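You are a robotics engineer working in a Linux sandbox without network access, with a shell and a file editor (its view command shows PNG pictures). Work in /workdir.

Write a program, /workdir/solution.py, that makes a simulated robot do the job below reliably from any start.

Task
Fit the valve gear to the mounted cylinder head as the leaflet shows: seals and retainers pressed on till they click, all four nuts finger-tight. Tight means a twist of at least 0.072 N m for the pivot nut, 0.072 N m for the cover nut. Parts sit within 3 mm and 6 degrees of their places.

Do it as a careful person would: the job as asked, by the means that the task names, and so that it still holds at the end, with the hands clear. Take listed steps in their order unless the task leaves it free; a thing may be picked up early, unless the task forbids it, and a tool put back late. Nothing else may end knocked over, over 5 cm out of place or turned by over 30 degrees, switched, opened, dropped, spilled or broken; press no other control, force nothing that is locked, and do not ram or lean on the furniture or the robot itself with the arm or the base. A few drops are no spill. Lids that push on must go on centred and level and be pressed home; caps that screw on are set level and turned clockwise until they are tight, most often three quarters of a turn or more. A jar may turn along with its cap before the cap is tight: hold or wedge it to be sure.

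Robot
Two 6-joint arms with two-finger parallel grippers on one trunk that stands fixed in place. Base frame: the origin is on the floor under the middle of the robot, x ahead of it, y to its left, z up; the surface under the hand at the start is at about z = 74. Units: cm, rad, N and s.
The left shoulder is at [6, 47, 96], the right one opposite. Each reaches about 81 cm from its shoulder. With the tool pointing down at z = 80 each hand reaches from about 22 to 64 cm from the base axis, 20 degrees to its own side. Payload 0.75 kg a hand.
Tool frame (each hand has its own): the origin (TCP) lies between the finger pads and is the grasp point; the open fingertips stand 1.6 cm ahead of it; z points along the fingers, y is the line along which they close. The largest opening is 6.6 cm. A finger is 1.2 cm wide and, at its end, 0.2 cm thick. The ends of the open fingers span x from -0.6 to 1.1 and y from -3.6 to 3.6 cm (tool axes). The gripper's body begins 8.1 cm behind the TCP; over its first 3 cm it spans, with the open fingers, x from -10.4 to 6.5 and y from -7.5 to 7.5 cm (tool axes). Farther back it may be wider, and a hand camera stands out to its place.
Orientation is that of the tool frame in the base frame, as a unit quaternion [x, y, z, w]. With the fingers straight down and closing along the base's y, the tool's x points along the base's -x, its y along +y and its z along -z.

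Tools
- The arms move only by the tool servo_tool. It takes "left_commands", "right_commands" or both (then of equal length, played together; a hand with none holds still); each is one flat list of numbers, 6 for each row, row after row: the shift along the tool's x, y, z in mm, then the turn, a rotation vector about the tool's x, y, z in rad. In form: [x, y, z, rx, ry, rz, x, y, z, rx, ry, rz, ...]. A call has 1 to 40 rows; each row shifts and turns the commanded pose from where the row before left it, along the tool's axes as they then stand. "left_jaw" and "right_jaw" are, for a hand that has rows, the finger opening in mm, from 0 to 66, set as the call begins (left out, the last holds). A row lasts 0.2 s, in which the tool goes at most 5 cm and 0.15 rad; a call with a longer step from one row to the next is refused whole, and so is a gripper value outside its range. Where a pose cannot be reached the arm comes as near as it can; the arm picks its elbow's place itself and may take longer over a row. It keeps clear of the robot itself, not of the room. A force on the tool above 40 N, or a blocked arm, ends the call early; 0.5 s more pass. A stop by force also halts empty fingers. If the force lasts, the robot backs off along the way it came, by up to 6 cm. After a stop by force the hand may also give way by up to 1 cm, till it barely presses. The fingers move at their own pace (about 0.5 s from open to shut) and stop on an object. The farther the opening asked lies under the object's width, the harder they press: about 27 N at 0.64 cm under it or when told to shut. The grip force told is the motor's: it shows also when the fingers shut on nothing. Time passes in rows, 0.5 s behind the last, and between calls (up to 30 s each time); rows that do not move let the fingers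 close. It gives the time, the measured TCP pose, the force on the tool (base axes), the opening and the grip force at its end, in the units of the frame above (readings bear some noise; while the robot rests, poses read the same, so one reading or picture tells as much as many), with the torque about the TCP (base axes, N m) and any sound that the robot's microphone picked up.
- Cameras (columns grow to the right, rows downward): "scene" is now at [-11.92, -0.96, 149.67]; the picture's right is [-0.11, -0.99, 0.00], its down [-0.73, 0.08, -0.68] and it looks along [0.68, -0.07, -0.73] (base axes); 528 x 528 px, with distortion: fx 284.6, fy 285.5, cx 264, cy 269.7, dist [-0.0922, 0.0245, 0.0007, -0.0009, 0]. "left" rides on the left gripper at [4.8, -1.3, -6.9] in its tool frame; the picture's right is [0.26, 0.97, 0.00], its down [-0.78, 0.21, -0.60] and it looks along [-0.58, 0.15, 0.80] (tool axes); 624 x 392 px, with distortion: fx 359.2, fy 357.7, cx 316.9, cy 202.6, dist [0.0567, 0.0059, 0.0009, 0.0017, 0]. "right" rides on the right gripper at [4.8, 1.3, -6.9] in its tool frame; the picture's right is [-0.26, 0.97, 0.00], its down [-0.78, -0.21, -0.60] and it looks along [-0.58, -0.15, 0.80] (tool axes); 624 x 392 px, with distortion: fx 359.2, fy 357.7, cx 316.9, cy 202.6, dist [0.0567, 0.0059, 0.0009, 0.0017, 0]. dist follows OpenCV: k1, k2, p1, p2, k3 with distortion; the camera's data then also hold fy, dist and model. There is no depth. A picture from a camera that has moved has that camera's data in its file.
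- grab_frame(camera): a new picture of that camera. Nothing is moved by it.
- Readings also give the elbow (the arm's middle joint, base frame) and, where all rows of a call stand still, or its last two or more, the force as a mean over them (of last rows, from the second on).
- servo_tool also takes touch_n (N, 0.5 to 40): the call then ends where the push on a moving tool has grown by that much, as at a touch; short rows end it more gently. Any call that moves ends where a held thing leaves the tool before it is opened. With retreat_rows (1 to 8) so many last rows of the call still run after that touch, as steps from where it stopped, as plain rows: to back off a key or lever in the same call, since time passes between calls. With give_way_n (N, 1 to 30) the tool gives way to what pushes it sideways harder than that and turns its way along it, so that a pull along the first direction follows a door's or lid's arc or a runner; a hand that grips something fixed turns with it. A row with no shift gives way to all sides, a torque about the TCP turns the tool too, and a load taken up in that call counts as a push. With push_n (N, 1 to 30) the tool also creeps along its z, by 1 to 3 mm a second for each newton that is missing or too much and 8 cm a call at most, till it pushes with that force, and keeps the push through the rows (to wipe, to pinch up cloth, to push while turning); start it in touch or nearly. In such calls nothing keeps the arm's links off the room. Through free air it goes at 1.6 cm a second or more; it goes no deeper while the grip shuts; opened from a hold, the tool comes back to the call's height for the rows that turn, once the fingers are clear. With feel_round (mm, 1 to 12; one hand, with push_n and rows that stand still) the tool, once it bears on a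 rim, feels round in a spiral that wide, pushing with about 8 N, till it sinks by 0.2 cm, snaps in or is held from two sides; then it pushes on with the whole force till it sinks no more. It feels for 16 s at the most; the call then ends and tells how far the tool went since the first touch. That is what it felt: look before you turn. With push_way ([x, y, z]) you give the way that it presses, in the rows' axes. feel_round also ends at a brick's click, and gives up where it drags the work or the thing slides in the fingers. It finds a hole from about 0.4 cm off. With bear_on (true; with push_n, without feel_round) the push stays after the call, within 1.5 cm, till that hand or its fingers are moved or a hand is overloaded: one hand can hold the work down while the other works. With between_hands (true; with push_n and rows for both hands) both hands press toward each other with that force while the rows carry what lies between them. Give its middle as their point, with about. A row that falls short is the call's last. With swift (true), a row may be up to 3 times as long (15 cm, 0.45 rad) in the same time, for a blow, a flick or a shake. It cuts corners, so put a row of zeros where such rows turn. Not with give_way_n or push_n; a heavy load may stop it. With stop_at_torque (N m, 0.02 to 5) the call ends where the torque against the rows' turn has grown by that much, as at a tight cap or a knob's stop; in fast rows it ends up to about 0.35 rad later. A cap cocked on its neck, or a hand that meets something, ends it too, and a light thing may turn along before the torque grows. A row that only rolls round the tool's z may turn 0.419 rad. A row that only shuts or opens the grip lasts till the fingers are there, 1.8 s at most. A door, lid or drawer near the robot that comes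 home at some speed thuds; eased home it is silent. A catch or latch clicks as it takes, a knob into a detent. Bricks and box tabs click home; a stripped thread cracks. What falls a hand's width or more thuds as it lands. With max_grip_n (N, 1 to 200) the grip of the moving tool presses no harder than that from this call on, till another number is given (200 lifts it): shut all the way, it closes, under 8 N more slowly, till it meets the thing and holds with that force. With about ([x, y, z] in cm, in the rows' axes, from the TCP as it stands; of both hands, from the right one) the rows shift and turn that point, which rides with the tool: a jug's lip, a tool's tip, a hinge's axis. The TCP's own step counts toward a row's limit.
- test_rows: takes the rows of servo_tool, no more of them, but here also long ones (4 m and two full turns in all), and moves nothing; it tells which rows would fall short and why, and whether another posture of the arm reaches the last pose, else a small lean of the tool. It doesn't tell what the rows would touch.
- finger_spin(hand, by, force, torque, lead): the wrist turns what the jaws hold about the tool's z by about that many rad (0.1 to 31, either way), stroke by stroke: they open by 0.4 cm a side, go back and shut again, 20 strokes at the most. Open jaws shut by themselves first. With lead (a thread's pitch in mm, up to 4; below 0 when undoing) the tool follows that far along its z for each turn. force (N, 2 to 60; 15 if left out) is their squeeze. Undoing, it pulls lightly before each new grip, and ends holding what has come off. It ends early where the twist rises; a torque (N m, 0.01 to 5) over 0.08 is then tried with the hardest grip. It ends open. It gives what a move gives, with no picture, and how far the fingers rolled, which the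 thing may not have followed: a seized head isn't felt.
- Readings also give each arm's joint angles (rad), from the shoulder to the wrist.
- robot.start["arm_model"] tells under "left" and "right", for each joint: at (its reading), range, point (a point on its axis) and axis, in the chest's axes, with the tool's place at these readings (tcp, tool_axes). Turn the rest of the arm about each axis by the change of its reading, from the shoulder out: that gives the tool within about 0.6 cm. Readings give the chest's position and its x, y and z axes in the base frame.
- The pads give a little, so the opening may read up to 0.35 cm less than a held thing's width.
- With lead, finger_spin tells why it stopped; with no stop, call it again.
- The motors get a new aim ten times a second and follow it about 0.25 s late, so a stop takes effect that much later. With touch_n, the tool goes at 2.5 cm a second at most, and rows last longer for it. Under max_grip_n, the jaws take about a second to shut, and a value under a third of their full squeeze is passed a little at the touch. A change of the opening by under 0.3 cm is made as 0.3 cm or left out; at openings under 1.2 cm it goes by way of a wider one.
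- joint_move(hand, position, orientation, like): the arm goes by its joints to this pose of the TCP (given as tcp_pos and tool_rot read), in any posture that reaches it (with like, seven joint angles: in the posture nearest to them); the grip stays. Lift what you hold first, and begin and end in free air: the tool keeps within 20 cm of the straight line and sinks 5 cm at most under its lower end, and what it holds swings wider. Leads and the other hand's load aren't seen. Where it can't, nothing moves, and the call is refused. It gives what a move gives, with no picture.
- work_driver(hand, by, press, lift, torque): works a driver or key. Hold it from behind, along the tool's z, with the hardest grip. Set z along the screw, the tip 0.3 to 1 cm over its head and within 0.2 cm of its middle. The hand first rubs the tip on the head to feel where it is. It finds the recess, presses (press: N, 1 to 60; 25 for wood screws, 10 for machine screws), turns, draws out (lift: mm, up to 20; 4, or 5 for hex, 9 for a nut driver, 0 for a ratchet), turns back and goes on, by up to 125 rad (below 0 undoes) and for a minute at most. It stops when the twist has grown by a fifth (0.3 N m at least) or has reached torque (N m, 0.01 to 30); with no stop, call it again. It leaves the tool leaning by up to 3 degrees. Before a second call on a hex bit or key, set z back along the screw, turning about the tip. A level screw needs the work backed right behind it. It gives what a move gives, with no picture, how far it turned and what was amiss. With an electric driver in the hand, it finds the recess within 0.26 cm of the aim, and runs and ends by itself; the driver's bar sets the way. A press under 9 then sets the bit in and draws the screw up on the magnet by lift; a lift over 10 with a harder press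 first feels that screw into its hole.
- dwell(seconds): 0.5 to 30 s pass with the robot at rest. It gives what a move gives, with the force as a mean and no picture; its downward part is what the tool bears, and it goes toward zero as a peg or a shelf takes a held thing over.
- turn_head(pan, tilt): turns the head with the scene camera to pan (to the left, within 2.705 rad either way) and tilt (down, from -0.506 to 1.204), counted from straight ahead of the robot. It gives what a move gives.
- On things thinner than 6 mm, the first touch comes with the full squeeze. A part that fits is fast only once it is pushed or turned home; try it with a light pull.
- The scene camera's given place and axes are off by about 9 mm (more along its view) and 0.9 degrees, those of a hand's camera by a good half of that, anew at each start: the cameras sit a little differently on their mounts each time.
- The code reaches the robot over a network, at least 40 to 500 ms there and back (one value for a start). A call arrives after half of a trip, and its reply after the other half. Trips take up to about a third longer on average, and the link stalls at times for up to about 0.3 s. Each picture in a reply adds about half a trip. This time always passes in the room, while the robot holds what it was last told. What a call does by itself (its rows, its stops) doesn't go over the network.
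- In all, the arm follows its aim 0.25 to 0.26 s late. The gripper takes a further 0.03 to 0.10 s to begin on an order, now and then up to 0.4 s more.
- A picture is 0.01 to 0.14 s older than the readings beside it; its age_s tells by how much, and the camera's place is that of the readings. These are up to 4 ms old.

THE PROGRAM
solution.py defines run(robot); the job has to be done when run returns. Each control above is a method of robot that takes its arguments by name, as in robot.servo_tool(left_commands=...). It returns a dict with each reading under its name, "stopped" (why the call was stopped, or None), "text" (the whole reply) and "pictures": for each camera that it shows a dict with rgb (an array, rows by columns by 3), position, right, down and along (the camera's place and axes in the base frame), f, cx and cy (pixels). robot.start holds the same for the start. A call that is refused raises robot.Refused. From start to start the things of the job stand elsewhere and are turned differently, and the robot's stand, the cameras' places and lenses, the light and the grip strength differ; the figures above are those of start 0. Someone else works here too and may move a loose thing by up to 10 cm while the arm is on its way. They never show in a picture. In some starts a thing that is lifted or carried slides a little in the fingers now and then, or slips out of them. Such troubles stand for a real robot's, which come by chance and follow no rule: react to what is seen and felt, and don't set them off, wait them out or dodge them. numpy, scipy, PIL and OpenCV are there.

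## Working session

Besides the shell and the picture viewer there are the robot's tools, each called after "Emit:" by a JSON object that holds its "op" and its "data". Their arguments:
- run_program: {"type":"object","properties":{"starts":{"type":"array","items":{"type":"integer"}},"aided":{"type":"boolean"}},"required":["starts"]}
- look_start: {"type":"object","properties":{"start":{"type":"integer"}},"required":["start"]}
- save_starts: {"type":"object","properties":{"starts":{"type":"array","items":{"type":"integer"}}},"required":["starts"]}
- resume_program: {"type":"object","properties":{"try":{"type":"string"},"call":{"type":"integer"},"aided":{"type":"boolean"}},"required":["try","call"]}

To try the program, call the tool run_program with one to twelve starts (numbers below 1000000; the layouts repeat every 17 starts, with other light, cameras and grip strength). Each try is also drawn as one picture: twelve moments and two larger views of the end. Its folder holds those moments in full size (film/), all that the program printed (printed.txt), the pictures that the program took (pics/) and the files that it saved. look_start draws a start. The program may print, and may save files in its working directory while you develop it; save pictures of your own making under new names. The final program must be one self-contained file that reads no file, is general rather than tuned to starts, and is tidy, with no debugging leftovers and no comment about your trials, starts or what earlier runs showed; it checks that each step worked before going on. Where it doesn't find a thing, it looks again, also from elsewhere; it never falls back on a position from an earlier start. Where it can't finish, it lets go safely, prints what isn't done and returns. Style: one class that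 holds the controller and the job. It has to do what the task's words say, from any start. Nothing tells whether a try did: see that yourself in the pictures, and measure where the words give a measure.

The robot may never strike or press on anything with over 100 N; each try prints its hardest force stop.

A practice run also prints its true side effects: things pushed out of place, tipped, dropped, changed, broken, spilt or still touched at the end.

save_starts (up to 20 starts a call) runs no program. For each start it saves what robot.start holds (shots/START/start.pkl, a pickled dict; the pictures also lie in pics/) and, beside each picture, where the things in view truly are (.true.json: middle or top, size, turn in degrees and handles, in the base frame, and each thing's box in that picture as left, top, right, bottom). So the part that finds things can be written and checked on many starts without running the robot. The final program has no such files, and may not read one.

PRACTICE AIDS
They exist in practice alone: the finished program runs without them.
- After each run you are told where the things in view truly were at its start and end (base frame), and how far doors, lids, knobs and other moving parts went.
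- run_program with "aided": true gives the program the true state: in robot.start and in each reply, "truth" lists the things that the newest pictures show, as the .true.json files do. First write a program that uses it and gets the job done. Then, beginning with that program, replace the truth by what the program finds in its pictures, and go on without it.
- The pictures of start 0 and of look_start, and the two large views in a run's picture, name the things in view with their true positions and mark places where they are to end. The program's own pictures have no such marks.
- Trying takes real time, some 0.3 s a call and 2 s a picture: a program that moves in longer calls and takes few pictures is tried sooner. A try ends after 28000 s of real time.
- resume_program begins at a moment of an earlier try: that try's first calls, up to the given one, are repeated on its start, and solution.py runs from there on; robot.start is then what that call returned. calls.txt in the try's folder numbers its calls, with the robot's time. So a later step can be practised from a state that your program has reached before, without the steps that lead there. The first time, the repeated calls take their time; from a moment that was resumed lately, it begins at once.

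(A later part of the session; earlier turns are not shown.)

```bash
cd /workdir; cat src/i_find.py; cat src/b_view.py
```

```text
    # ------------------------------------------------------------------------- finding

    def spot_in_scene(self, view, name, places, spread, reach):
        """The best fit of a big thing in the scene camera's picture, from these first guesses."""
        form, fits = self.forms[name], []
        for start in sweep(view, form, places, reach, keep=12):
            foot = on_plane(view, project(view, apply(start, form.centre)), TABLE + form.centre[2])
            guess = pose(foot - about_z(yaw_of(start)) @ form.centre, yaw_of(start))
            fits.append(fit(view, form, guess, spread, reach=5))
        return max(fits, key=lambda f: f.score * min(f.length, 100))

    def find_head(self):
        """Finds the cylinder head, and the leaflet behind it, with the scene camera."""
        for pan, tilt, yaws in ((None, None, 20), (0, 0.85, 60), (0.35, 0.9, 180), (-0.35, 0.9, 180)):
            if pan is not None:
                self.call("turn_head", pan=pan, tilt=tilt)
            view = view_of(self.robot.grab_frame(camera="scene")["pictures"]["scene"], upright=False)
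            places = [pose([x, y, TABLE], yaw * DEG) for x in (36, 48, 60) for y in range(-36, 37, 12)
                      for yaw in range(-yaws, yaws + 1, 20)]
            found = self.spot_in_scene(view, "head", places, [1.5, 1.5, 1.0, 0.02, 0.02, 0.2], 26)
            if found.score > 0.6:
                break
        else:
            raise Trouble("the cylinder head is not in sight")
        place = pose([*found.pose[:2, 3], TABLE], yaw_of(found.pose))
        view.pose = place @ inv(found.pose) @ view.pose
        places = [place @ pose([x, y, 0], yaw * DEG) for x in (22, 30) for y in (-12, 0, 12) for yaw in range(-20, 21, 4)]
        board = self.spot_in_scene(view, "leaflet", places, [2.0, 2.0, 0.3, 0.01, 0.01, 0.1], 24)
        self.head = self.new_thing("head", place)
        self.things = [self.head] + [self.new_thing("leaflet", board.pose)] * (board.score > 0.55)
        self.note("head", place[:2, 3], found.score, "leaflet", board.pose[:2, 3], board.score)

    def learn_arm(self, arm):
        """Looks at the head from several sides, to find the camera's mount and what the arm's readings miss."""
        middle, views = apply(self.head.pose, 9 * UP), []
        radial = bearing(middle - arm.links.shoulder)
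        for distance, swerve, tilt, over, opening in ((34, 0, 10, 0, 6.6), (26, -0.5, 38, 1, 4.5), (22, 0.6, 35, 1, 6.6),
                                                      (24, 0.5, 15, 0, 6.6), (24, -0.4, 20, 0, 3.5), (28, 0.9, 30, 1, 5.5),
                                                      (28, 0.2, 25, 0, 2.5)):
            goals = [self.aim_at(arm, middle, distance + more * (1 - over) / 2, radial + swerve * arm.side,
                                 (tilt + more) * DEG, over) for more in range(0, 40, 4)]
            goal = next((goal for goal in goals if self.strain(arm, goal) < 3), None)
            if goal is not None:
                self.travel(arm, goal, opening)
                views.append(self.look(arm))
            if len(views) >= 4 and self.find_mount(arm, views):
                break
        else:
            raise Trouble(f"the {arm.name} camera does not show the fingers")
        for least in (0.6, 0.5):
            views = [view for view in views if not self.sight(view, self.head, least)]
        if not any(s.arm is arm for s in self.sightings):
            raise Trouble(f"the {arm.name} camera does not show the head")

    def coverage(self, view):
        """How well a view shows each spot of the table."""
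        spots = self.table.reshape(-1, 3)
        tall = [(thing.form, thing.pose) for thing in self.things if thing.name in ("head", "cover", "stand", "leaflet")]
        clear = cv2.erode(sees(view, spots, margin=0.1).reshape(self.table.shape[:2]).astype(np.uint8), np.ones((3, 3)))
        seen = clear.ravel() > 0
        seen[seen] = sees(Record(**{**vars(view), "held": []}), spots[seen], tall)
        return seen * np.clip((42 - np.linalg.norm(spots - view.pose[:3, 3], axis=1)) / 12, 0, 1)

    def list_lookouts(self):
        """Lays a grid over the table and lists the poses from which the hands can overlook it."""
        self.table = apply(self.head.pose, [[(x, y, 0.5) for y in range(-40, 41, 2)] for x in range(-26, 19, 2)])
        self.lookouts = []
        for arm in self.arms:
            view = Record(**{**vars(arm.view), "held": [(fingers_form(6.6), inv(arm.mount))]})
            for point, swerve, (tilt, over) in itertools.product(self.table[2::4, 2::4].reshape(-1, 3), (-0.8, 0, 0.8),
                                                                 ((35, 1), (50, 1), (0, 0))):
                tool = self.aim_at(arm, point, 29, bearing(point - arm.links.shoulder) + swerve, tilt * DEG, over)
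                if self.strain(arm, tool) < 2 and tool[0, 3] > 20 and self.clearance(tool, 6.6, limit=3.0) >= 3.0:
                    view.pose = tool @ arm.mount
                    self.lookouts.append(Record(arm=arm, tool=tool, shows=self.coverage(view), used=0))

    def explore(self, interest, enough, looks):
        """Looks, so many times at most, where there is most of interest left to see, till that is enough."""
        for _ in range(looks):
            if enough(interest):
                break
            self.lookouts.sort(key=lambda out: -out.shows @ interest * 0.4 ** out.used * (1 - 0.35 * out.arm.parked))
            lookout = next(out for out in self.lookouts if self.clearance(out.tool, 6.6) >= 1.5)
            lookout.used += 1
            self.travel(lookout.arm, lookout.tool, 6.6)
            view = self.look(lookout.arm)
            self.scan(view)
            interest = interest * (1 - 0.85 * self.coverage(view))
            self.note("explored", lookout.arm.name, interest.sum(), dict(self.wanted()))

    def read_colours(self, view):
        """Adds to a view its tints, and the pixels in which the bench, or what lies on it, can be seen."""
        view.open = view.valid & ~mask_of(view, view.held[0][0], view.pose @ view.held[0][1], 0.08)
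        for thing in self.things:
            if thing.name in ("head", "leaflet", "stand") or thing.base:
                view.open &= ~mask_of(view, thing.form, thing.pose, 0.3)
        spots = np.round(project(view, self.table[3:-2].reshape(-1, 3))).astype(int)
        spots = spots[np.all((spots >= 0) & (spots < view.size), 1)]
        spots = spots[view.open[spots[:, 1], spots[:, 0]]]
        samples = view.smooth[spots[:, 1], spots[:, 0]]
        for room in (2.5, 1.0):
            green, blue, _ = hues_of(samples, view.arm.bench)
            wooden = (np.abs(green) < 0.06 * room) & (np.abs(blue) < 0.15 * room)
            if wooden.sum() >= 15:
                view.arm.bench = np.median(samples[wooden], 0)
        view.tints = tints_of(view, view.arm.bench)

    def proposals(self, view, name, free):
        """The places on the bench round which there is enough of a thing's tint."""
        form, (tint, share, _) = self.forms[name], LOOKS[name]
        gap = 0.08 + form.radius / 14
        grid = apply(self.head.pose, np.stack(np.meshgrid(np.arange(-27, 19, gap), np.arange(-44, 44, gap), form.centre[2]), -1)[:, :, 0])
        pixels = project(view, grid).astype(np.float32)
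        density = cv2.remap((view.tints[tint] & free).astype(np.float32), pixels[..., 0], pixels[..., 1], cv2.INTER_LINEAR)
        density = cv2.GaussianBlur(density, (0, 0), 0.6 * form.radius / gap)
        least = share * (0.06 if name in ("gasket", "sticks") else 0.2)
        peaks = np.argwhere((density == cv2.dilate(density, np.ones((11, 11)))) & (density > least))
        peaks = peaks[np.argsort(-density[peaks[:, 0], peaks[:, 1]])[:8]]
        return [grid[row, column] * [1, 1, 0] + TABLE * UP for row, column in peaks]

    def judge(self, view, name, found, free):
        """Adds to a fit how sure it is: enough of the thing shows, it has its tints, and the bench lies round it."""
        form, (tint, share, usual) = self.forms[name], LOOKS[name]
        whole, corners = mask_of(view, form, found.pose, -0.04), project(view, apply(found.pose, form.corners))
        inner, ring = whole & free, swell(whole, 6) & ~swell(whole, 3) & free
        shown = np.all((corners > 0) & (corners < view.size), 1).mean() * inner.sum() / (whole.sum() + 1)
        tinted = view.tints[tint][inner].sum() / (inner.sum() + 1) / share
        alone = view.tints["bench"][ring].sum() / (ring.sum() + 1)
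        found.name, found.mask, found.shown, found.tinted, found.alone = name, inner, shown, tinted, alone
        found.sure = found.score / usual * min(tinted, 1) * min(alone / 0.65, 1) * min(shown / 0.5, 0.6 + 0.4 * shown)
        for index, tint in MARKS.get(name, ()):
            mark = mask_of(view, shape(form.solids[index:index + 1]), found.pose, -0.04) & free
            found.sure *= min(0.75 + 0.8 * view.tints[tint][mark].sum() / (mark.sum() + 10), 1)
        return found

    def detect(self, view, name, point, free, others):
        """The best fit of a thing near a point of the bench, with how sure it is."""
        form, period, loose = self.forms[name], PERIOD[name], name == "gasket"
        yaws = np.arange(0, period or 0.1, min(15 * DEG, 1.0 / form.radius))
        places = [pose(point + 0.5 * loose * UP - about_z(yaw) @ form.centre * [1, 1, 0], yaw) for yaw in yaws]
        reach = (0.4 + 0.5 * form.radius) * view.f / norm(point - view.pose[:3, 3])
        spread = [1.0, 1.0, 0.25 + 0.1 * loose, *[0.07 if loose else 0.015] * 2, 0.15 if period else 0.001]
        best = Record(name=name, sure=0.0)
        for start in sweep(view, form, places, reach, others, keep=2 + len(yaws) // 6):
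            z = places[0][2, 3]
            middle = on_plane(view, project(view, apply(start, form.centre)), z + form.centre[2])
            guess = pose(middle - about_z(yaw_of(start)) @ form.centre, yaw_of(start))
            found = fit(view, form, guess, spread, others, reach=5, tries=12)
            best = max(best, self.judge(view, name, found, free), key=lambda f: f.sure)
        return best

    def detect_all(self, view, names):
        """The things of these kinds that a view shows on the bench."""
        self.read_colours(view)
        hull = cv2.convexHull(np.argwhere(~swell(~(view.tints["bench"] & view.open), 4))[:, ::-1].astype(np.int32))
        if hull is None:
            return []
        free = view.open & (cv2.fillConvexPoly(np.zeros(view.open.shape, np.uint8), hull, 1) > 0)
        others, finds = [(self.head.form, self.head.pose)], []
        for group in (BIG, SMALL):
            rivals = [self.detect(view, name, point, free, others) for name in group if name in names
                      for point in self.proposals(view, name, free)]
            for found in sorted(rivals, key=lambda f: -f.sure - 0.1 * (f.name in ("plate", "rocker"))):
                if found.sure > 0.55 and (found.mask & free).sum() > 0.6 * found.mask.sum():
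                    free = free & ~swell(found.mask, 2)
                    others.append((self.forms[found.name], found.pose))
                    finds.append(found)
        return finds

    def loose(self, name):
        return [thing for thing in self.things if thing.name == name and not thing.seat and thing.sure > SURE]

    def needed(self):
        return collections.Counter(spot.name for spot in self.seats if not spot.part)

    def wanted(self):
        """How many parts of each kind are still to be found."""
        return self.needed() - collections.Counter({name: len(self.loose(name)) for name in self.needed()})

    def clash(self, first, second):
        """Whether two things cannot both be where they are believed to be."""
        apart = norm((apply(first.pose, first.form.centre) - apply(second.pose, second.form.centre))[:2])
        if first.name == second.name and (first.name in BIG or apart < 1.1):
            return True
        return ({first.name, second.name} != {"gasket", "sticks"}
                and gap_to(first.form, apply(inv(first.pose) @ second.pose, self.clouds[second.name])) < -0.05)

    def scan(self, view):
        """Brings the list of things on the bench up to date with a view."""
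        self.sight(view, self.head, 0.55)
        names = [*self.needed(), "sticks"] + ["rack"] * ("rod" in self.wanted())
        finds = [self.new_thing(found.name, pose([*found.pose[:2, 3], TABLE + 0.5 * (found.name == "gasket")], yaw_of(found.pose)),
                                0.7, found.sure) for found in self.detect_all(view, names)]
        self.note("   finds", [(t.name, round(t.sure, 2)) for t in finds])
        for thing in [thing for thing in self.things if thing.name in LOOKS and not thing.seat]:
            points = apply(thing.pose, thing.form.corners)
            plain = sees(view, points, self.blockers(view, thing), 0.3).all() and norm(points[0] - view.pose[:3, 3]) < 38
            if plain and not any(new.name == thing.name and norm((new.pose - thing.pose)[:2, 3]) < 1 for new in finds):
                thing.sure *= 0.7
                if thing.sure < 0.5:
                    self.forget(thing)
        for new in finds:
            rivals = [thing for thing in self.things if thing.name in LOOKS and not thing.seat and self.clash(new, thing)]
            if all(new.sure > rival.sure for rival in rivals):
                for rival in rivals:
                    self.forget(rival)
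                self.things += self.unpack(view, new) if new.name == "rack" and new.sure > SURE else [new]

    def unpack(self, view, rack):
        """A rack as its stand and the rods that are still in it."""
        stand = self.new_thing("stand", rack.pose, 0.7)
        rods = [self.new_thing("rod", rack.pose @ pose([0, y, 0.4])) for y in (2, -2)]
        for rod in rods:
            rod.base, rod.offset = stand, inv(rack.pose) @ rod.pose
        rods.sort(key=lambda rod: -fit(view, rod.form, rod.pose, [0.2, 0.2, 0.2, 0.02, 0.02, 0.001]).score)
        return [stand, *rods[:self.wanted()["rod"]]]

    def survey(self):
        spots = self.table[..., 0].size
        self.explore(np.ones(spots), lambda interest: not self.wanted() and interest.sum() < 0.2 * spots, 22)

    def seek(self, name):
        """Looks for what has gone astray, first round where it was lost, then all over the bench."""
        spots = self.table.reshape(-1, 3)
        if self.lost_at is not None:
            interest = np.exp(-np.sum((spots - self.lost_at)[:, :2] ** 2, 1) / 150) + 0.02
            self.lost_at = None
            self.explore(interest, lambda _: not self.wanted(), 6)
        self.explore(np.ones(len(spots)), lambda _: self.loose(name), 16)
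        if not self.loose(name):
            raise Trouble(f"the {name} is nowhere to be seen")

    def get_ready(self):
        for arm in self.arms:
            self.sync(arm, arm.q)
        for arm in self.arms:
            self.park(arm)
        self.find_head()
        for arm in self.arms:
            self.learn_arm(arm)
        self.list_lookouts()


# ---------------------------------------------------------------------------- pictures

def view_of(picture, upright=True):
    """A picture without distortion (a hand's is also turned upright) and its camera's pose."""
    rgb = np.asarray(picture["rgb"])
    height, width = rgb.shape[:2]
    f, centre = float(picture["f"]), np.array([picture["cx"], picture["cy"]], float)
    lens = np.array([[f, 0, centre[0]], [0, picture.get("fy", f), centre[1]], [0, 0, 1]])
    plain = np.array([[f, 0, centre[0]], [0, f, centre[1]], [0, 0, 1]])
    maps = cv2.initUndistortRectifyMap(lens, np.array(picture.get("dist", np.zeros(5)), float), None, plain,
                                       (width, height), cv2.CV_32FC1)
    axes = Rotation.from_matrix(np.array([picture["right"], picture["down"], picture["along"]]).T).as_matrix()
    if upright:
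        maps = [np.ascontiguousarray(m[::-1, ::-1]) for m in maps]
        centre, axes = np.array([width - 1, height - 1]) - centre, axes * [-1, -1, 1]
    rgb = cv2.remap(rgb.astype(np.float32), *maps, cv2.INTER_CUBIC, borderMode=cv2.BORDER_REPLICATE).clip(0, 255)
    valid = (maps[0] > 2) & (maps[0] < width - 3) & (maps[1] > 2) & (maps[1] < height - 3)
    place = pose(picture["position"], axes=axes)
    return Record(f=f, centre=centre, size=np.array([width, height]), rgb=rgb, valid=valid, read=place, pose=place,
                  smooth=cv2.GaussianBlur(rgb, (0, 0), 0.6), held=[], slopes=None)


def project(view, points):
    local = apply(inv(view.pose), points)
    return local[..., :2] / np.maximum(local[..., 2:], 0.3) * view.f + view.centre


def rays_of(view, pixels):
    flat = (np.asarray(pixels, float) - view.centre) / view.f
    return np.concatenate([flat, np.ones_like(flat[..., :1])], -1) @ view.pose[:3, :3].T


def on_plane(view, pixels, z):
    rays = rays_of(view, pixels)
    return view.pose[:3, 3] + rays * ((z - view.pose[2, 3]) / np.minimum(rays[..., 2:], -1e-3))


def colours(view, pixels):
    pixels = np.asarray(pixels, np.float32)
    grid = pixels.reshape(-1, pixels.shape[-2], 2)
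    out = cv2.remap(view.smooth, grid[..., 0], grid[..., 1], cv2.INTER_CUBIC, borderMode=cv2.BORDER_REPLICATE)
    return out.reshape(*pixels.shape[:-1], 3)


def sees(view, points, others=(), margin=0.06):
    """Which points lie in the picture, clear of the hand and of the other (shape, pose) pairs."""
    spots = np.round(project(view, points)).astype(int)
    seen = np.all((spots >= 0) & (spots < view.size), -1) & ((points - view.pose[:3, 3]) @ view.pose[:3, 2] > 1)
    seen[seen] = view.valid[spots[seen, 1], spots[seen, 0]]
    blockers = [(form, view.pose @ place, margin) for form, place in view.held]
    for form, place, grow in blockers + [(form, place, -0.012) for form, place in others]:
        back, index = inv(place), np.flatnonzero(seen)
        seen[index] = ~hides(form, apply(back, view.pose[:3, 3]), apply(back, points[index]), grow)
    return seen


def outline(view, form, place, others=(), margin=0.06):
    """The edges of a shape that a view shows, and how they move in it with the shape's pose."""
    to_eye = apply(inv(place), view.pose[:3, 3]) - form.points
    rim = np.sum(to_eye * form.first, 1) * np.sum(to_eye * form.second, 1) < 0
    index = np.flatnonzero(rim | form.crease)
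    index = index[sees(view, apply(place, form.points[index]), [(form, place), *others], margin)]
    points, steps = apply(place, form.points[index]), form.steps[index] @ place[:3, :3].T
    along = project(view, points + steps / 2) - project(view, points - steps / 2)
    weights = np.minimum(np.linalg.norm(along, axis=1) / 4, 1) * np.where(rim[index], 1.0, 0.6)
    normals = unit(along)[:, ::-1] * [1, -1]
    local = apply(inv(view.pose), points)
    rate = np.c_[normals, -np.sum(normals * local[:, :2], 1) / local[:, 2]] * view.f / local[:, 2:]
    rate = rate @ view.pose[:3, :3].T
    return Record(index=index, pixels=project(view, points), along=unit(along), normals=normals, weights=weights,
                  jacobian=np.c_[rate, np.cross(points - place[:3, 3], rate)])


def edges_near(view, edge, reach, keep=5):
    """For each sample of an outline, where the picture has edges along its normal, and how clear they are."""
    offsets = np.arange(-reach - 1, reach + 1.01, 0.5)
    lines = edge.pixels[:, None] + edge.normals[:, None] * offsets[:, None]
    profile = np.mean([colours(view, lines + edge.along[:, None] * side) for side in (-1.3, 0, 1.3)], 0)
    slope = np.linalg.norm(profile[:, 2:] - profile[:, :-2], axis=2)
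    left, mid, right = slope[:, :-2], slope[:, 1:-1], slope[:, 2:]
    clear = mid / (1.6 + 0.03 * profile[:, 2:-2].mean(2))
    clear = np.where((mid > left) & (mid >= right), clear ** 2 / (1 + clear ** 2), 0)
    spots = offsets[2:-2] + 0.25 * ((left - right) / np.minimum(left - 2 * mid + right, -1e-6)).clip(-1, 1)
    best = np.argsort(-mid * (clear > 0), 1)[:, :keep]
    strength = np.take_along_axis(mid, best, 1)
    return (np.take_along_axis(spots, best, 1),
            np.take_along_axis(clear, best, 1) * (strength / np.maximum(strength[:, :1], 1e-6)) ** 0.25)


def match(spots, clear, moved, width):
    """Each sample's share of belief in the edges near it, their mean offset, and its best agreement."""
    belief = clear * np.exp(-0.5 * ((spots - moved[..., None]) / width) ** 2)
    total = belief.sum(-1)
    return total / (total + 0.25), np.sum(belief * spots, -1) / (total + 1e-12), belief.max(-1)


def fit(view, form, prior, spread, others=(), reach=8.0, start=None, tries=24, margin=0.06):
    """A shape's pose as a picture shows it, kept near a prior pose by the given spreads."""
    spread = np.asarray(spread, float)
    cover = np.diag(spread ** 2) if spread.ndim == 1 else spread
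    stiffness, place = np.linalg.inv(cover), prior if start is None else start
    for width_of_search in (reach, min(reach, 4.0), 2.5):
        edge = outline(view, form, place, others, margin)
        length = edge.weights.sum()
        if length < 3:
            return Record(pose=prior, measured=prior, score=0.0, length=0.0, info=np.zeros((6, 6)), surprise=0.0)
        spots, clear = edges_near(view, edge, width_of_search + 1)
        jacobian, home = edge.jacobian, step_between(place, prior)
        weights = edge.weights * min(0.6, 60 / length)
        motion = jacobian.T @ (jacobian * edge.weights[:, None]) / length
        root = np.linalg.cholesky(np.linalg.inv(stiffness + motion * 10 / width_of_search ** 2))
        steps = np.vstack([np.zeros(6), np.random.default_rng(0).normal(size=(tries - 1, 6)) @ root.T])
        for width in np.repeat(np.geomspace(max(width_of_search / 3.5, 0.9), 0.7, 5), 2):
            share, target, _ = match(spots, clear, steps @ jacobian.T, width)
            weighted = jacobian * (share * weights / width ** 2)[..., None]
            info = weighted.transpose(0, 2, 1) @ jacobian
            pull = np.einsum("hni,hn->hi", weighted, target) + stiffness @ home
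            steps = np.linalg.solve(info + stiffness, pull[..., None])[..., 0]
        agree = match(spots, clear, steps @ jacobian.T, 0.9)[2]
        best = np.argmax(agree @ weights - 0.25 * np.sum((steps - home) @ stiffness * (steps - home), 1))
        place, tries = nudged(place, steps[best]), 1
    away = step_between(prior, place)
    unbiased = nudged(place, np.linalg.solve(info[best] + 0.3 * stiffness, stiffness @ away))
    return Record(pose=place, measured=unbiased, score=float(agree[best] @ edge.weights / length), length=length,
                  info=info[best], surprise=math.sqrt(away @ stiffness @ away))


def slopes_of(view):
    """At half size, how clearly the picture has an edge at each pixel, for eight directions."""
    if view.slopes is None:
        across, down = (cv2.Sobel(view.smooth, cv2.CV_32F, *order, scale=1 / 8) for order in ((1, 0), (0, 1)))
        floor, view.slopes = 2.5 + 0.04 * view.smooth.mean(2), []
        for angle in np.arange(8) * math.pi / 8:
            normal = np.sum((across * math.cos(angle) + down * math.sin(angle)) ** 2, 2)
            skew = np.sum((down * math.cos(angle) - across * math.sin(angle)) ** 2, 2)
            slope = cv2.dilate(normal / (normal + 6 * skew + floor ** 2), np.ones((3, 3)))
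            slope = cv2.GaussianBlur(slope, (0, 0), 1.2)
            view.slopes.append(cv2.resize(slope - cv2.blur(slope, (21, 21)) * 0.7, None, fx=0.5, fy=0.5,
                                          interpolation=cv2.INTER_AREA))
    return view.slopes


def sweep(view, form, places, reach, others=(), keep=4):
    """The poses, each shifted across the view by up to reach pixels, at which the edges agree best."""
    half, found, out = int(reach / 2) + 1, [], []
    padded = [np.pad(slope, half + 1) for slope in slopes_of(view)]
    for place in places:
        edge = outline(view, form, place, others)
        total = np.zeros((2 * half + 1, 2 * half + 1), np.float32)
        bins = np.round(np.arctan2(edge.normals[:, 1], edge.normals[:, 0]) * 8 / math.pi).astype(int) % 8
        for (u, v), k, weight in zip(np.round((edge.pixels - 0.5) / 2).astype(int) + 1, bins, edge.weights):
            total += padded[k][v:v + 2 * half + 1, u:u + 2 * half + 1] * weight
        total /= edge.weights.sum() + 5
        peaks = np.argwhere(total == cv2.dilate(total, np.ones((5, 5))))
        for v, u in peaks[np.argsort(-total[peaks[:, 0], peaks[:, 1]])[:2]]:
            found.append((total[v, u], place, 2.0 * np.array([u - half, v - half])))
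    for _, place, shift in sorted(found, key=lambda item: -item[0])[:keep]:
        eye, middle = view.pose[:3, 3], apply(place, form.centre)
        swing = turn(np.cross(unit(middle - eye), unit(rays_of(view, project(view, middle) + shift))))
        out.append(pose(eye - swing @ eye, axes=swing) @ place)
    return out


def mask_of(view, form, place, grow=0.0):
    """The pixels that a shape covers."""
    mask, corners = np.zeros(view.valid.shape, bool), project(view, apply(place, form.corners))
    pad = 2 + grow * view.f / max(norm(apply(place, form.centre) - view.pose[:3, 3]) - form.radius, 3)
    (u0, v0), (u1, v1) = (np.clip(p, 0, view.size).astype(int) for p in (corners.min(0) - pad, corners.max(0) + pad))
    if u1 > u0 and v1 > v0:
        step = 2 if form.radius > 4 else 1
        pixels = np.stack(np.meshgrid(np.arange(u0, u1, step), np.arange(v0, v1, step)), -1)
        eye, back = view.pose[:3, 3], inv(place)
        hit = hides(form, apply(back, eye), apply(back, eye + 99 * rays_of(view, pixels.reshape(-1, 2))), grow)
        mask[v0:v1, u0:u1] = np.kron(hit.reshape(pixels.shape[:2]), np.ones((step, step), bool))[:v1 - v0, :u1 - u0]
    return mask


def hues_of(rgb, against):
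    """Greenness, blueness and brightness of colours against another."""
    logs = np.log((rgb + 8) / (against + 8))
    blue = logs[..., 2] - logs[..., 0]
    return logs[..., 1] - logs[..., 0] - 0.38 * blue, blue, logs.mean(-1)


def tints_of(view, bench):
    """For each tint, the pixels that have it, given roughly the bench's colour in this picture."""
    green, blue, _ = hues_of(view.smooth, bench)
    plain = np.where((view.open & (np.abs(green) < 0.07) & (np.abs(blue) < 0.3))[..., None], view.smooth, bench)
    hues = hues_of(view.smooth, cv2.medianBlur(np.round(plain).astype(np.uint8), 91).astype(np.float32))
    tints = {name: np.all([(value > low) & (value < high) for value, (low, high) in zip(hues, ranges)], 0)
             for name, ranges in TINTS.items()}
    tints["brass"] |= view.smooth.min(2) > 235
    return tints


def swell(mask, pixels):
    return cv2.dilate(mask.astype(np.uint8), cv2.getStructuringElement(cv2.MORPH_ELLIPSE, (2 * pixels + 1,) * 2)) > 0
```

```bash
cd /workdir/runs; for s in 29 23; do echo == $s; grep -E "PLAN|gripped|TROUBLE|INSPECT|DONE|!!|FINISHED|FAILED|press|cpu" 023_start$s/log.txt | cut -c1-190; done
```

```text
== 29
212 #55 PLAN seal [43.3  26.49] left t15 B c0.6 at[0. 0.] h170>-29 
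234 #67 gripped seal 1.17 33.0
279 #94     press 5 [-0.12 -0.86 -1.36] [ 3.  -5.8 13.9] 0.96
280 #95     press 10 [-0.18 -0.73 -1.48] [ 3.2 -4.4 15.7] 0.96
281 #96     press 15 [-0.33 -0.67 -1.58] [ 5.  -8.3 19.4] 0.96
282 #97     press 20 [-0.33 -0.65 -1.76] [  8.6 -11.1  26.8] 0.96
283 #98     press 25 [-0.35 -0.64 -1.94] [  9.2 -11.1  31.9] 0.96
283 #99   !! servo_tool ['heard: snap', 'stopped in row 1 (left hand): the force on the tool passed its limit at 50 N (the readings are from after the stop); the commanded pose is now the me
288 #101 DONE seal TRUE [-2.2  2.2  8.9] yaw 29 tilt 0
288 #101 PLAN seal [ 34.47 -20.8 ] right t15 B c0.6 at[0. 0.] h-140>31 
306 #111 gripped seal 1.14 32.8
332 #126     press 5 [ 0.09 -1.03 -0.05] [2.7 2.4 9.1] 0.91
332 #127   !! servo_tool ['heard: snap']
333 #127     press 10 [ 0.05 -1.12 -1.25] [ 6.9  9.4 17.1] 0.91
337 #129 DONE seal TRUE [-2.2 -2.2  8.9] yaw 25 tilt 0
337 #129 PLAN spring [44.53 32.69] left t15 B c0.5 at[0. 0.] h170>-9 
354 #137 gripped spring 2.18 33.4
388 #157 INSPECT v40 spring score 0.68 sure 0.73 len 75 seat 0.73 other 0.57 [-2.29  2.12  8.37] yaw -40 tilt 1 True TRUE [-2.2  2.2  8.4] yaw 92 tilt 0
388 #157 DONE spring TRUE [-2.2  2.2  8.4] yaw 92 tilt 0
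388 #157 PLAN spring [33.69 -4.88] left t15 B c0.5 at[0. 0.] h-80>-29 
406 #168 gripped spring 2.16 33.0
443 #189 INSPECT v46 spring score 0.75 sure 0.80 len 52 seat 0.80 other 0.45 [-2.23 -2.17  8.12] yaw -60 tilt 4 True TRUE [-2.2 -2.2  8.4] yaw -142 tilt 0
443 #189 DONE spring TRUE [-2.2 -2.2  8.4] yaw -142 tilt 0
443 #189 PLAN retainer [33.97  2.  ] left t10 B c0.8 at[0. 0.] h0>-139 
458 #196 gripped retainer 2.26 32.8
488 #216     press 5 [-0.06 -0.19 -0.16] [-3.2  3.5  8.2] 1.25
488 #217   !! servo_tool ['heard: snap']
489 #217     press 10 [ 0.17  0.05 -1.11] [ 8.3 -8.2 20.9] 1.25
493 #219 DONE retainer TRUE [-2.2  2.2 11.1] yaw -87 tilt 0
493 #219 PLAN retainer [ 27.49 -11.88] right t15 B c0.5 at[0. 0.] h-120>11 
512 #232 gripped retainer 2.26 32.8
550 #257     press 5 [ 0.59 -0.32 -0.3 ] [-0.3 -1.2  8.4] 1.25
550 #258   !! servo_tool ['heard: snap']
551 #258     press 10 [ 0.59 -0.4  -1.32] [ 4.8  7.  18.2] 1.25
554 #260 DONE retainer TRUE [-2.2 -2.2 11.1] yaw -1 tilt 0
554 #260 PLAN plate [ 40.21 -32.25] right t25 B c2.9 at[1.6 0. ] h-161>91 
564 #264 TROUBLE the plate is no longer where it was
572 #268 PLAN plate [ 37.18 -28.33] right t25 B c2.9 at[1.6 0. ] h-154>91 
586 #275 gripped plate 2.29 33.4
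731 #360 TROUBLE the plate does not go on
751 #369 PLAN plate [32.47 -7.6 ] right t30 B c3.7 at[1.6 0. ] h-105>91 
761 #376 gripped plate 2.29 32.8
915 #468 TROUBLE the plate does not go on
935 #477 PLAN plate [32.5  -7.59] right t0 A c3.8 at[1.6 0. ] h-90>90 STAGE [26.53 -9.67]
956 #489 gripped plate 2.29 32.9
972 #496 PLAN plate [26.53 -9.67] left t15 B c1.3 at[1.6 0. ] h-90>-89 
988 #505 gripped plate 2.29 32.4
1042 #538 INSPECT v119 plate score 0.82 sure 0.87 len 82 seat 0.87 other 0.48 [0.44 0.03 9.28] yaw -0 tilt 1 True TRUE [0.49 0.   9.4 ] yaw 0 tilt 0
1042 #538 DONE plate TRUE [0.49 0.   9.4 ] yaw 0 tilt 0
1042 #538 PLAN rod [35.69 26.12] left t15 B c0.6 at[0. 0.] h161>-9 
1054 #545 gripped rod 0.44 32.8
1122 #586 INSPECT v128 rod score 0.75 sure 0.80 len 24 seat 0.80 other 0.58 [2.8  2.2  1.48] yaw -40 tilt 1 True TRUE [3.  2.2 1.6] yaw -175 tilt 0
1122 #586 DONE rod TRUE [3.  2.2 1.6] yaw -175 tilt 0
1122 #586 PLAN rod [35.4  22.27] left t35 B c0.9 at[0. 0.] h151>-99 
1134 #593 gripped rod 0.47 32.6
1203 #634 INSPECT v137 rod score 0.78 sure 0.83 len 23 seat 0.83 other 0.66 [ 2.79 -2.23  1.47] yaw -130 tilt 0 True TRUE [ 2.8 -2.3  1.6] yaw 116 tilt 1
1203 #634 DONE rod TRUE [ 2.8 -2.3  1.6] yaw 116 tilt 1
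1208 #636 FINISHED
1208 #636 cpu 118.03
== 23
211 #59 PLAN seal [46.26  8.89] left t10 B c0.6 at[0. 0.] h80>140 
233 #72 gripped seal 1.17 27.6
258 #90     press 5 [-0.45  2.28  7.62] [-9.1  5.4 19.2] 0.94
258 #91     press 10 [-1.37  3.04  5.97] [-8.4  5.5 24. ] 0.94
259 #92     press 15 [-2.55  4.17  3.38] [-9.8  7.5 27.1] 0.94
260 #93     press 20 [-4.36  5.8   0.6 ] [-12.9   8.7  27.6] 0.94
260 #94   !! servo_tool ['stopped in row 1 (left hand): the force on the tool passed its limit at 43 N (the readings are from after the stop); the commanded pose is now the measured one']
267 #98 INSPECT v31 seal score 0.81 sure 0.86 len 34 seat 0.86 other 0.48 [-2.28  2.16  8.83] yaw 110 tilt 2 True TRUE [-2.2  2.2  9. ] yaw -10 tilt 0
282 #109     press 5 [-0.86  1.86  6.63] [-7.3  3.3 20.2] 0.97
283 #110     press 10 [-2.65  4.08  2.52] [-6.7  5.4 27.9] 0.99
284 #111     press 15 [-3.71  4.62  0.93] [-9.1  7.2 27. ] 0.99
285 #112     press 20 [-4.61  5.74 -0.92] [-10.6   7.1  30.7] 0.99
285 #113   !! servo_tool ['stopped in row 1 (left hand): the force on the tool passed its limit at 40 N (the readings are from after the stop); the commanded pose is now the measured one']
294 #118 INSPECT v33 seal score 0.84 sure 0.89 len 32 seat 0.89 other 0.52 [-2.28  2.2   8.87] yaw 110 tilt 3 True TRUE [-2.2  2.2  9. ] yaw -10 tilt 0
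294 #118 DONE seal TRUE [-2.2  2.2  9. ] yaw -10 tilt 0
294 #118 PLAN seal [44.9   3.08] left t15 B c0.5 at[0. 0.] h-30>140 
308 #125 gripped seal 1.17 28.7
417 #196 TROUBLE the seal does not go on
430 #205 PLAN seal [39.56  8.74] left t10 B c0.5 at[0. 0.] h120>150 
440 #214 gripped seal 1.16 28.2
466 #236     press 5 [-0.81  0.79  5.94] [-10.4   5.9  17. ] 0.88
467 #237     press 10 [-1.38  1.04  4.99] [-7.4  3.8 23.8] 0.92
468 #238     press 15 [-3.02  2.3   2.34] [-9.1  3.3 28.2] 0.9
469 #239     press 20 [-3.9   3.    0.88] [-12.9   6.6  30.5] 0.9
469 #240   !! servo_tool ['stopped in row 1 (left hand): the force on the tool passed its limit at 42 N (the readings are from after the stop); the commanded pose is now the measured one']
477 #245 INSPECT v61 seal score 0.81 sure 0.86 len 32 seat 0.86 other 0.57 [-2.29 -2.17  8.87] yaw 120 tilt 2 True TRUE [-2.2 -2.2  9. ] yaw 10 tilt 0
490 #255     press 5 [0.28 0.87 7.03] [-7.7  5.2 18.1] 0.99
491 #256     press 10 [-1.55  2.34  3.45] [-8.7  6.1 25.5] 0.97
491 #257   !! servo_tool ['stopped in row 1 (left hand): the force on the tool passed its limit at 40 N (the readings are from after the stop); the commanded pose is now the measured one']
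499 #262 INSPECT v63 seal score 0.81 sure 0.86 len 29 seat 0.86 other 0.53 [-2.28 -2.17  8.85] yaw 120 tilt 2 True TRUE [-2.2 -2.2  9. ] yaw 10 tilt 0
499 #262 DONE seal TRUE [-2.2 -2.2  9. ] yaw 10 tilt 0
499 #262 PLAN spring [30.32 37.22] left t15 B c0.5 at[0. 0.] h150>-10 
509 #269 gripped spring 2.21 27.9
539 #289 INSPECT v69 spring score 0.72 sure 0.77 len 61 seat 0.77 other 0.61 [-2.24  2.18  8.25] yaw -40 tilt 3 True TRUE [-2.1  2.2  8.4] yaw -145 tilt 0
539 #289 DONE spring TRUE [-2.1  2.2  8.4] yaw -145 tilt 0
539 #289 PLAN spring [52.58 32.94] left t10 B c0.5 at[0. 0.] h-70>150 
558 #300 gripped spring 2.18 28.1
586 #317 INSPECT v75 spring score 0.68 sure 0.73 len 79 seat 0.73 other 0.58 [-2.14 -2.2   8.38] yaw 120 tilt 3 True TRUE [-2.2 -2.2  8.4] yaw -5 tilt 0
586 #317 DONE spring TRUE [-2.2 -2.2  8.4] yaw -5 tilt 0
586 #317 PLAN retainer [40.73 23.29] left t25 B c1.0 at[0. 0.] h30>-10 
598 #321 TROUBLE the retainer is no longer where it was
609 #325 PLAN retainer [39.46 32.77] left t5 B c0.6 at[0. 0.] h-180>0 
624 #334 gripped retainer 2.26 27.5
649 #352     press 5 [-0.43  0.58 -0.91] [ 5.  -2.9 14.6] 1.26
650 #353     press 10 [-0.46  0.69 -1.01] [ 6.3 -2.9 17.6] 1.26
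650 #354   !! servo_tool ['heard: snap']
651 #354     press 15 [-0.77  0.52 -1.77] [ 7.  -3.7 18.8] 1.28
655 #356 DONE retainer TRUE [-2.2  2.2 11.1] yaw 171 tilt 0
655 #356 PLAN retainer [35.5  13.39] left t5 B c0.6 at[0. 0.] h120>0 
666 #363 gripped retainer 2.26 27.6
692 #385   !! servo_tool ['heard: snap']
692 #385     press 5 [ 0.   -0.1  -1.29] [ 5.  -1.4  9. ] 1.26
696 #387 DONE retainer TRUE [-2.2 -2.2 11.1] yaw -61 tilt 0
696 #387 PLAN plate [37.05 -9.36] left t20 B c2.2 at[1.6 0. ] h-88>-90 
712 #395 gripped plate 2.31 28.1
744 #417 INSPECT v95 plate score 0.82 sure 0.87 len 103 seat 0.87 other 0.49 [ 0.4  -0.02  9.35] yaw 0 tilt 0 True TRUE [0.49 0.   9.4 ] yaw 0 tilt 0
744 #417 DONE plate TRUE [0.49 0.   9.4 ] yaw 0 tilt 0
744 #417 PLAN rod [40.42 46.43] left t15 B c0.5 at[0. 0.] h171>-140 
755 #424 gripped rod 0.48 27.3
796 #452 INSPECT v102 rod score 0.81 sure 0.86 len 28 seat 0.86 other 0.66 [2.8  2.19 1.48] yaw -170 tilt 1 True TRUE [2.9 2.1 1.6] yaw 50 tilt 0
796 #452 DONE rod TRUE [2.9 2.1 1.6] yaw 50 tilt 0
796 #452 PLAN rod [40.16 42.12] left t10 B c0.5 at[0. 0.] h160>10 
808 #460 gripped rod 0.46 27.8
853 #487 INSPECT v109 rod score 0.81 sure 0.86 len 22 seat 0.86 other 0.70 [ 2.86 -2.2   1.5 ] yaw -20 tilt 1 True TRUE [ 2.8 -2.2  1.6] yaw -153 tilt 0
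853 #487 DONE rod TRUE [ 2.8 -2.2  1.6] yaw -153 tilt 0
858 #489 FINISHED
858 #489 cpu 100.21
```

```bash
cd /workdir/runs; awk '$1>=233 && $1<=262' 023_start23/log.txt | cut -c1-170; echo ...; awk '$1>=308 && $1<=360' 023_start23/log.txt | cut -c1-170
```

```text
233 #72 gripped seal 1.17 27.6
238 #75   v28 seal score 0.77 len 41 sur 1.2 mm [-0.3  0.4  0.7] deg [-0.5 -0.6 -0. ]
238 #75   v28 head score 0.78 len 592 sur 1.7 mm [ 0.8 -1.1  0.7] deg [-0.   0.4 -0. ]
240 #77   v29 seal score 0.80 len 41 sur 1.4 mm [ 0.2 -0.1  0.3] deg [-0.8 -1.3 -0. ]
240 #77   v29 head score 0.78 len 592 sur 1.1 mm [ 0.3 -0.4  0.1] deg [-0.1  0.3  0.1]
241 #78     over 12.30 mm [0.2 0.2] z 12.64 deg [ 0.  -0.3 -0.2] F [-8.  4. -1.] w 1.17
244 #81   v30 seal score 0.79 len 41 sur 0.3 mm [ 0.  -0.   0.1] deg [-0.1 -0.2 -0. ]
244 #81   v30 head score 0.76 len 582 sur 0.9 mm [ 0.1 -0.3 -0.2] deg [-0.   0.3  0. ]
244 #81     past mm [ 0.5 -0.4] z 11.77 deg [-0.3 -0.5  0.2] F [ 1. -1.  2.] w 1.17 TRUE [-2.1  2.2 11.9] yaw 0 tilt 2
258 #90     press 5 [-0.45  2.28  7.62] [-9.1  5.4 19.2] 0.94
258 #91     press 10 [-1.37  3.04  5.97] [-8.4  5.5 24. ] 0.94
259 #92     press 15 [-2.55  4.17  3.38] [-9.8  7.5 27.1] 0.94
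260 #93     press 20 [-4.36  5.8   0.6 ] [-12.9   8.7  27.6] 0.94
260 #94   !! servo_tool ['stopped in row 1 (left hand): the force on the tool passed its limit at 43 N (the readings are from after the stop); the commanded pose is now t
...
308 #125 gripped seal 1.17 28.7
317 #128   v36 seal score 0.78 len 41 sur 1.6 mm [-0.3  0.4 -0.1] deg [-0.9 -1.3 -0. ]
317 #128   v36 head score 0.80 len 662 sur 0.8 mm [-0.2 -0.2 -0. ] deg [-0.1  0.3 -0. ]
318 #130   v37 seal score 0.81 len 40 sur 0.9 mm [ 0.1 -0.   0.2] deg [-0.5 -0.8  0. ]
318 #130   v37 head score 0.82 len 660 sur 0.9 mm [ 0.4 -0.3 -0.1] deg [-0.   0.2 -0.1]
322 #135     over 12.30 mm [0.5 0.3] z 12.42 deg [ 0.1 -0.1 -0. ] F [-0.  1. -3.] w 1.17
324 #138   v38 seal score 0.81 len 40 sur 0.3 mm [-0.   0.  -0.1] deg [ 0.2  0.2 -0. ]
324 #138   v38 head score 0.78 len 638 sur 0.8 mm [ 0.3 -0.2 -0.4] deg [-0.1  0.2 -0. ]
324 #138     past mm [-1.1  0.3] z 11.99 deg [0.2 0.1 0.1] F [-9.  5.  4.] w 1.17 TRUE [-2.3 -2.2 12. ] yaw 40 tilt 2
326 #140   v39 seal score 0.83 len 40 sur 0.7 mm [ 0.1 -0.   0.1] deg [-0.3 -0.6  0. ]
326 #140   v39 head score 0.81 len 650 sur 0.8 mm [-0.2  0.1 -0.6] deg [-0.1  0.2 -0. ]
328 #142     over 12.30 mm [-0.2 -0.1] z 12.53 deg [-0.  -0.1  0.1] F [-1.  0.  3.] w 1.17
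336 #145   v40 seal score 0.81 len 41 sur 0.2 mm [-0. -0.  0.] deg [ 0.  -0.1 -0. ]
336 #145   v40 head score 0.77 len 635 sur 0.6 mm [ 0.2 -0.1 -0.2] deg [-0.   0.2  0. ]
336 #145     past mm [-1.   0.2] z 12.04 deg [ 0.1 -0.1  0.1] F [ 3. -4. 16.] w 1.17 TRUE [-2.3 -2.2 12.1] yaw 40 tilt 3
338 #147   v41 seal score 0.85 len 41 sur 0.4 mm [0.1 0.  0.1] deg [-0.1 -0.3  0. ]
338 #147   v41 head score 0.81 len 649 sur 0.4 mm [ 0.2  0.1 -0.2] deg [-0.   0.1 -0. ]
341 #151     over 12.30 mm [-0.3 -0.7] z 12.37 deg [-0.   0.1  0.1] F [10. -7. -0.] w 1.17
350 #154   v42 seal score 0.82 len 41 sur 0.3 mm [ 0.  -0.   0.1] deg [-0.  -0.2  0. ]
350 #154   v42 head score 0.77 len 639 sur 0.5 mm [ 0.1 -0.1 -0.1] deg [-0.   0.1 -0. ]
350 #154     past mm [-1.1  0.1] z 12.08 deg [ 0.2 -0.1 -0.1] F [-8.  4.  6.] w 1.17 TRUE [-2.3 -2.2 12.1] yaw 40 tilt 3
351 #156   v43 seal score 0.85 len 41 sur 0.3 mm [0. 0. 0.] deg [ 0.  -0.1 -0. ]
351 #156   v43 head score 0.79 len 654 sur 0.6 mm [ 0.  -0.3  0.2] deg [-0.1  0.1 -0.1]
353 #158     over 12.30 mm [0.8 0.5] z 12.49 deg [-0.1 -0.2 -0.2] F [-2.  3.  1.] w 1.17
```

```bash
cd /workdir/runs; awk '$1>=586 && $1<=680' 023_start29/log.txt | cut -c1-170; cat ../dev/common.py; cat ../dev/mont.py
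```

```text
586 #275 gripped plate 2.29 33.4
594 #278   v64 plate score 0.82 len 294 sur 1.0 mm [-0.1  0.3  1. ] deg [ 0.4  0.5 -0.1]
594 #278   v64 head score 0.77 len 440 sur 0.9 mm [0.5 0.2 0.7] deg [ 0.1  0.  -0. ]
596 #280   v65 plate score 0.81 len 293 sur 0.1 mm [0. 0. 0.] deg [ 0.1 -0.1  0. ]
596 #280   v65 head score 0.76 len 467 sur 0.9 mm [-0.1  0.1  0.6] deg [-0.   0.3 -0.1]
601 #285     over 14.00 mm [-0.7  0.1] z 14.01 deg [-0.3  0.5  0.4] F [-3. -2. -1.] w 2.29
604 #288   v66 plate score 0.85 len 291 sur 0.0 mm [-0. -0.  0.] deg [ 0.1 -0.   0. ]
604 #288   v66 head score 0.75 len 519 sur 0.6 mm [ 0.1  0.2 -0.2] deg [ 0.1  0.1 -0.1]
604 #288     past mm [-1.  -0.6] z 13.37 deg [-0.3  0.3 -0.1] F [ 6.  5. -0.] w 2.29 TRUE [ 0.39 -0.1  13.4 ] yaw 0 tilt 0
608 #291     over 12.14 mm [0.1 0.3] z 12.26 deg [-0.2  0.2  0.2] F [11. 10. -1.] w 2.29
617 #294   v67 plate score 0.85 len 261 sur 0.4 mm [ 0.  -0.1  0.1] deg [0.4 0.  0.4]
617 #294   v67 head score 0.74 len 564 sur 0.6 mm [ 0.1 -0.   0.3] deg [ 0.   0.2 -0.1]
617 #294     past mm [-0.3  0.4] z 11.95 deg [1.2 0.2 0.1] F [-0. -2. 14.] w 2.29 TRUE [ 0.49  0.   11.9 ] yaw 0 tilt 1
620 #296   v68 plate score 0.86 len 265 sur 0.2 mm [-0.   0.  -0.1] deg [-0.1 -0.1 -0. ]
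620 #296   v68 head score 0.74 len 530 sur 0.7 mm [-0.2  0.2  0. ] deg [ 0.1  0.3 -0.1]
625 #301     over 12.14 mm [-0.7 -0.2] z 11.93 deg [-0.1  0.3 -0.1] F [ 4.  5. -3.] w 2.29
634 #304   v69 plate score 0.84 len 259 sur 0.3 mm [ 0. -0.  0.] deg [ 0.3 -0.1  0.2]
634 #304   v69 head score 0.73 len 563 sur 0.7 mm [ 0.4 -0.1  0.3] deg [ 0.1  0.1 -0. ]
634 #304     past mm [-0.3  0.4] z 11.89 deg [0.6 0.  0.1] F [ 0. -0.  7.] w 2.29 TRUE [ 0.49  0.   11.9 ] yaw 0 tilt 1
636 #306   v70 plate score 0.86 len 271 sur 0.1 mm [-0.   0.  -0.1] deg [-0.1 -0.  -0. ]
636 #306   v70 head score 0.73 len 538 sur 0.8 mm [-0.2  0.4  0.1] deg [ 0.1  0.2 -0. ]
639 #308     over 12.14 mm [ 0.2 -0.4] z 12.38 deg [-0.2 -0.  -0. ] F [-6. -5. -0.] w 2.29
648 #311   v71 plate score 0.83 len 257 sur 0.2 mm [ 0.  -0.   0.1] deg [0.2 0.  0.1]
648 #311   v71 head score 0.73 len 561 sur 0.5 mm [0.2 0.  0.1] deg [ 0.   0.1 -0.1]
648 #311     past mm [-0.3  0.4] z 11.87 deg [ 0.5  0.2 -0.1] F [ 2. -0.  9.] w 2.29 TRUE [ 0.49  0.   11.9 ] yaw 0 tilt 0
650 #313   v72 plate score 0.84 len 267 sur 0.1 mm [-0.   0.  -0.1] deg [ 0.1 -0.1 -0.1]
650 #313   v72 head score 0.71 len 542 sur 1.1 mm [0.7 0.2 0. ] deg [ 0.1 -0.1 -0. ]
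654 #317     over 12.14 mm [0.9 0.5] z 12.48 deg [-0.1  0.1 -0.2] F [ 4.  3. -2.] w 2.29
664 #320   v73 plate score 0.82 len 253 sur 0.3 mm [-0. -0.  0.] deg [-0.1 -0.2  0.1]
664 #320   v73 head score 0.73 len 562 sur 0.9 mm [0.4 0.3 0. ] deg [ 0.   0.1 -0.1]
664 #320     past mm [-0.2  0.4] z 11.83 deg [-0.  -0.3 -0. ] F [-12. -13.   5.] w 2.29 TRUE [ 0.49  0.   11.8 ] yaw 0 tilt 1
666 #322   v74 plate score 0.85 len 261 sur 0.3 mm [-0.  0. -0.] deg [ 0.   0.2 -0.1]
666 #322   v74 head score 0.72 len 533 sur 0.9 mm [0.4 0.4 0.3] deg [ 0.1 -0.1 -0.1]
671 #327     over 12.14 mm [-1.   0.9] z 12.34 deg [0.  0.1 0.1] F [-8. -8. -2.] w 2.29
680 #330   v75 plate score 0.84 len 256 sur 0.4 mm [-0. -0.  0.] deg [ 0.1 -0.3  0.1]
680 #330   v75 head score 0.74 len 559 sur 0.7 mm [0.4 0.3 0.1] deg [ 0.   0.  -0.1]
680 #330     past mm [0.1 0.4] z 11.87 deg [ 0.6 -0.8  0.3] F [-6. -8.  6.] w 2.29 TRUE [ 0.49  0.   11.9 ] yaw 0 tilt 1
import sys,glob,pickle,json
import numpy as np
np.set_printoptions(precision=2,suppress=True,linewidth=200)
def load(g,files):
    for f in files: exec(compile(open('/workdir/src/'+f).read(),'/workdir/src/'+f,'exec'),g)
def shots_of(run): return pickle.load(open(glob.glob(f'/workdir/runs/{run}*')[0]+'/log.pkl','rb'))
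def tile(ims,cols,out):
    import cv2
    H=max(i.shape[0] for i in ims);W=max(i.shape[1] for i in ims)
    ims=[cv2.copyMakeBorder(i,0,H-i.shape[0],0,W-i.shape[1],0) for i in ims]
    while len(ims)%cols: ims.append(ims[0]*0)
    cv2.imwrite(out,np.vstack([np.hstack(ims[i:i+cols]) for i in range(0,len(ims),cols)]))
def draw(view,pix,sc=2,box=None,label='',gamma=1):
    import cv2
    if box is None: box=(0,0,*view.size)
    x0,y0,x1,y1=[int(v) for v in box]; x0=max(x0,0);y0=max(y0,0)
    im=((view.rgb[y0:y1,x0:x1,::-1]/255)**gamma*255).astype(np.uint8); im=cv2.resize(im,None,fx=sc,fy=sc,interpolation=cv2.INTER_CUBIC)
    cols=[(0,0,255),(0,200,0),(255,0,0),(255,0,255),(0,200,255)]
    for k,P in enumerate(pix):
        for u,v in P:
            a,b=int(round((u-x0+.5)*sc-.5)),int(round((v-y0+.5)*sc-.5))
            if 0<=a<im.shape[1]-1 and 0<=b<im.shape[0]-1: im[b:b+(2 if sc>2.5 else 1),a:a+(2 if sc>2.5 else 1)]=cols[k%5]
    cv2.putText(im,label,(4,14),0,.45,(0,255,255),1)
    return im
import sys,cv2,numpy as np,os
# usage: mont.py out cols scale rot files...
out,cols,sc,rot=sys.argv[1],int(sys.argv[2]),float(sys.argv[3]),int(sys.argv[4])
ims=[]
for f in sys.argv[5:]:
    im=cv2.imread(f)
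    if rot: im=im[::-1,::-1].copy()
    im=cv2.resize(im,None,fx=sc,fy=sc,interpolation=cv2.INTER_CUBIC if sc>1 else cv2.INTER_AREA)
    cv2.putText(im,os.path.basename(f)[:-4],(5,15),0,.5,(0,255,255),1); ims.append(im)
H=max(i.shape[0] for i in ims);W=max(i.shape[1] for i in ims)
ims=[cv2.copyMakeBorder(i,0,H-i.shape[0],0,W-i.shape[1],0) for i in ims]
while len(ims)%cols: ims.append(ims[0]*0)
cv2.imwrite(out,np.vstack([np.hstack(ims[i:i+cols]) for i in range(0,len(ims),cols)]))
```

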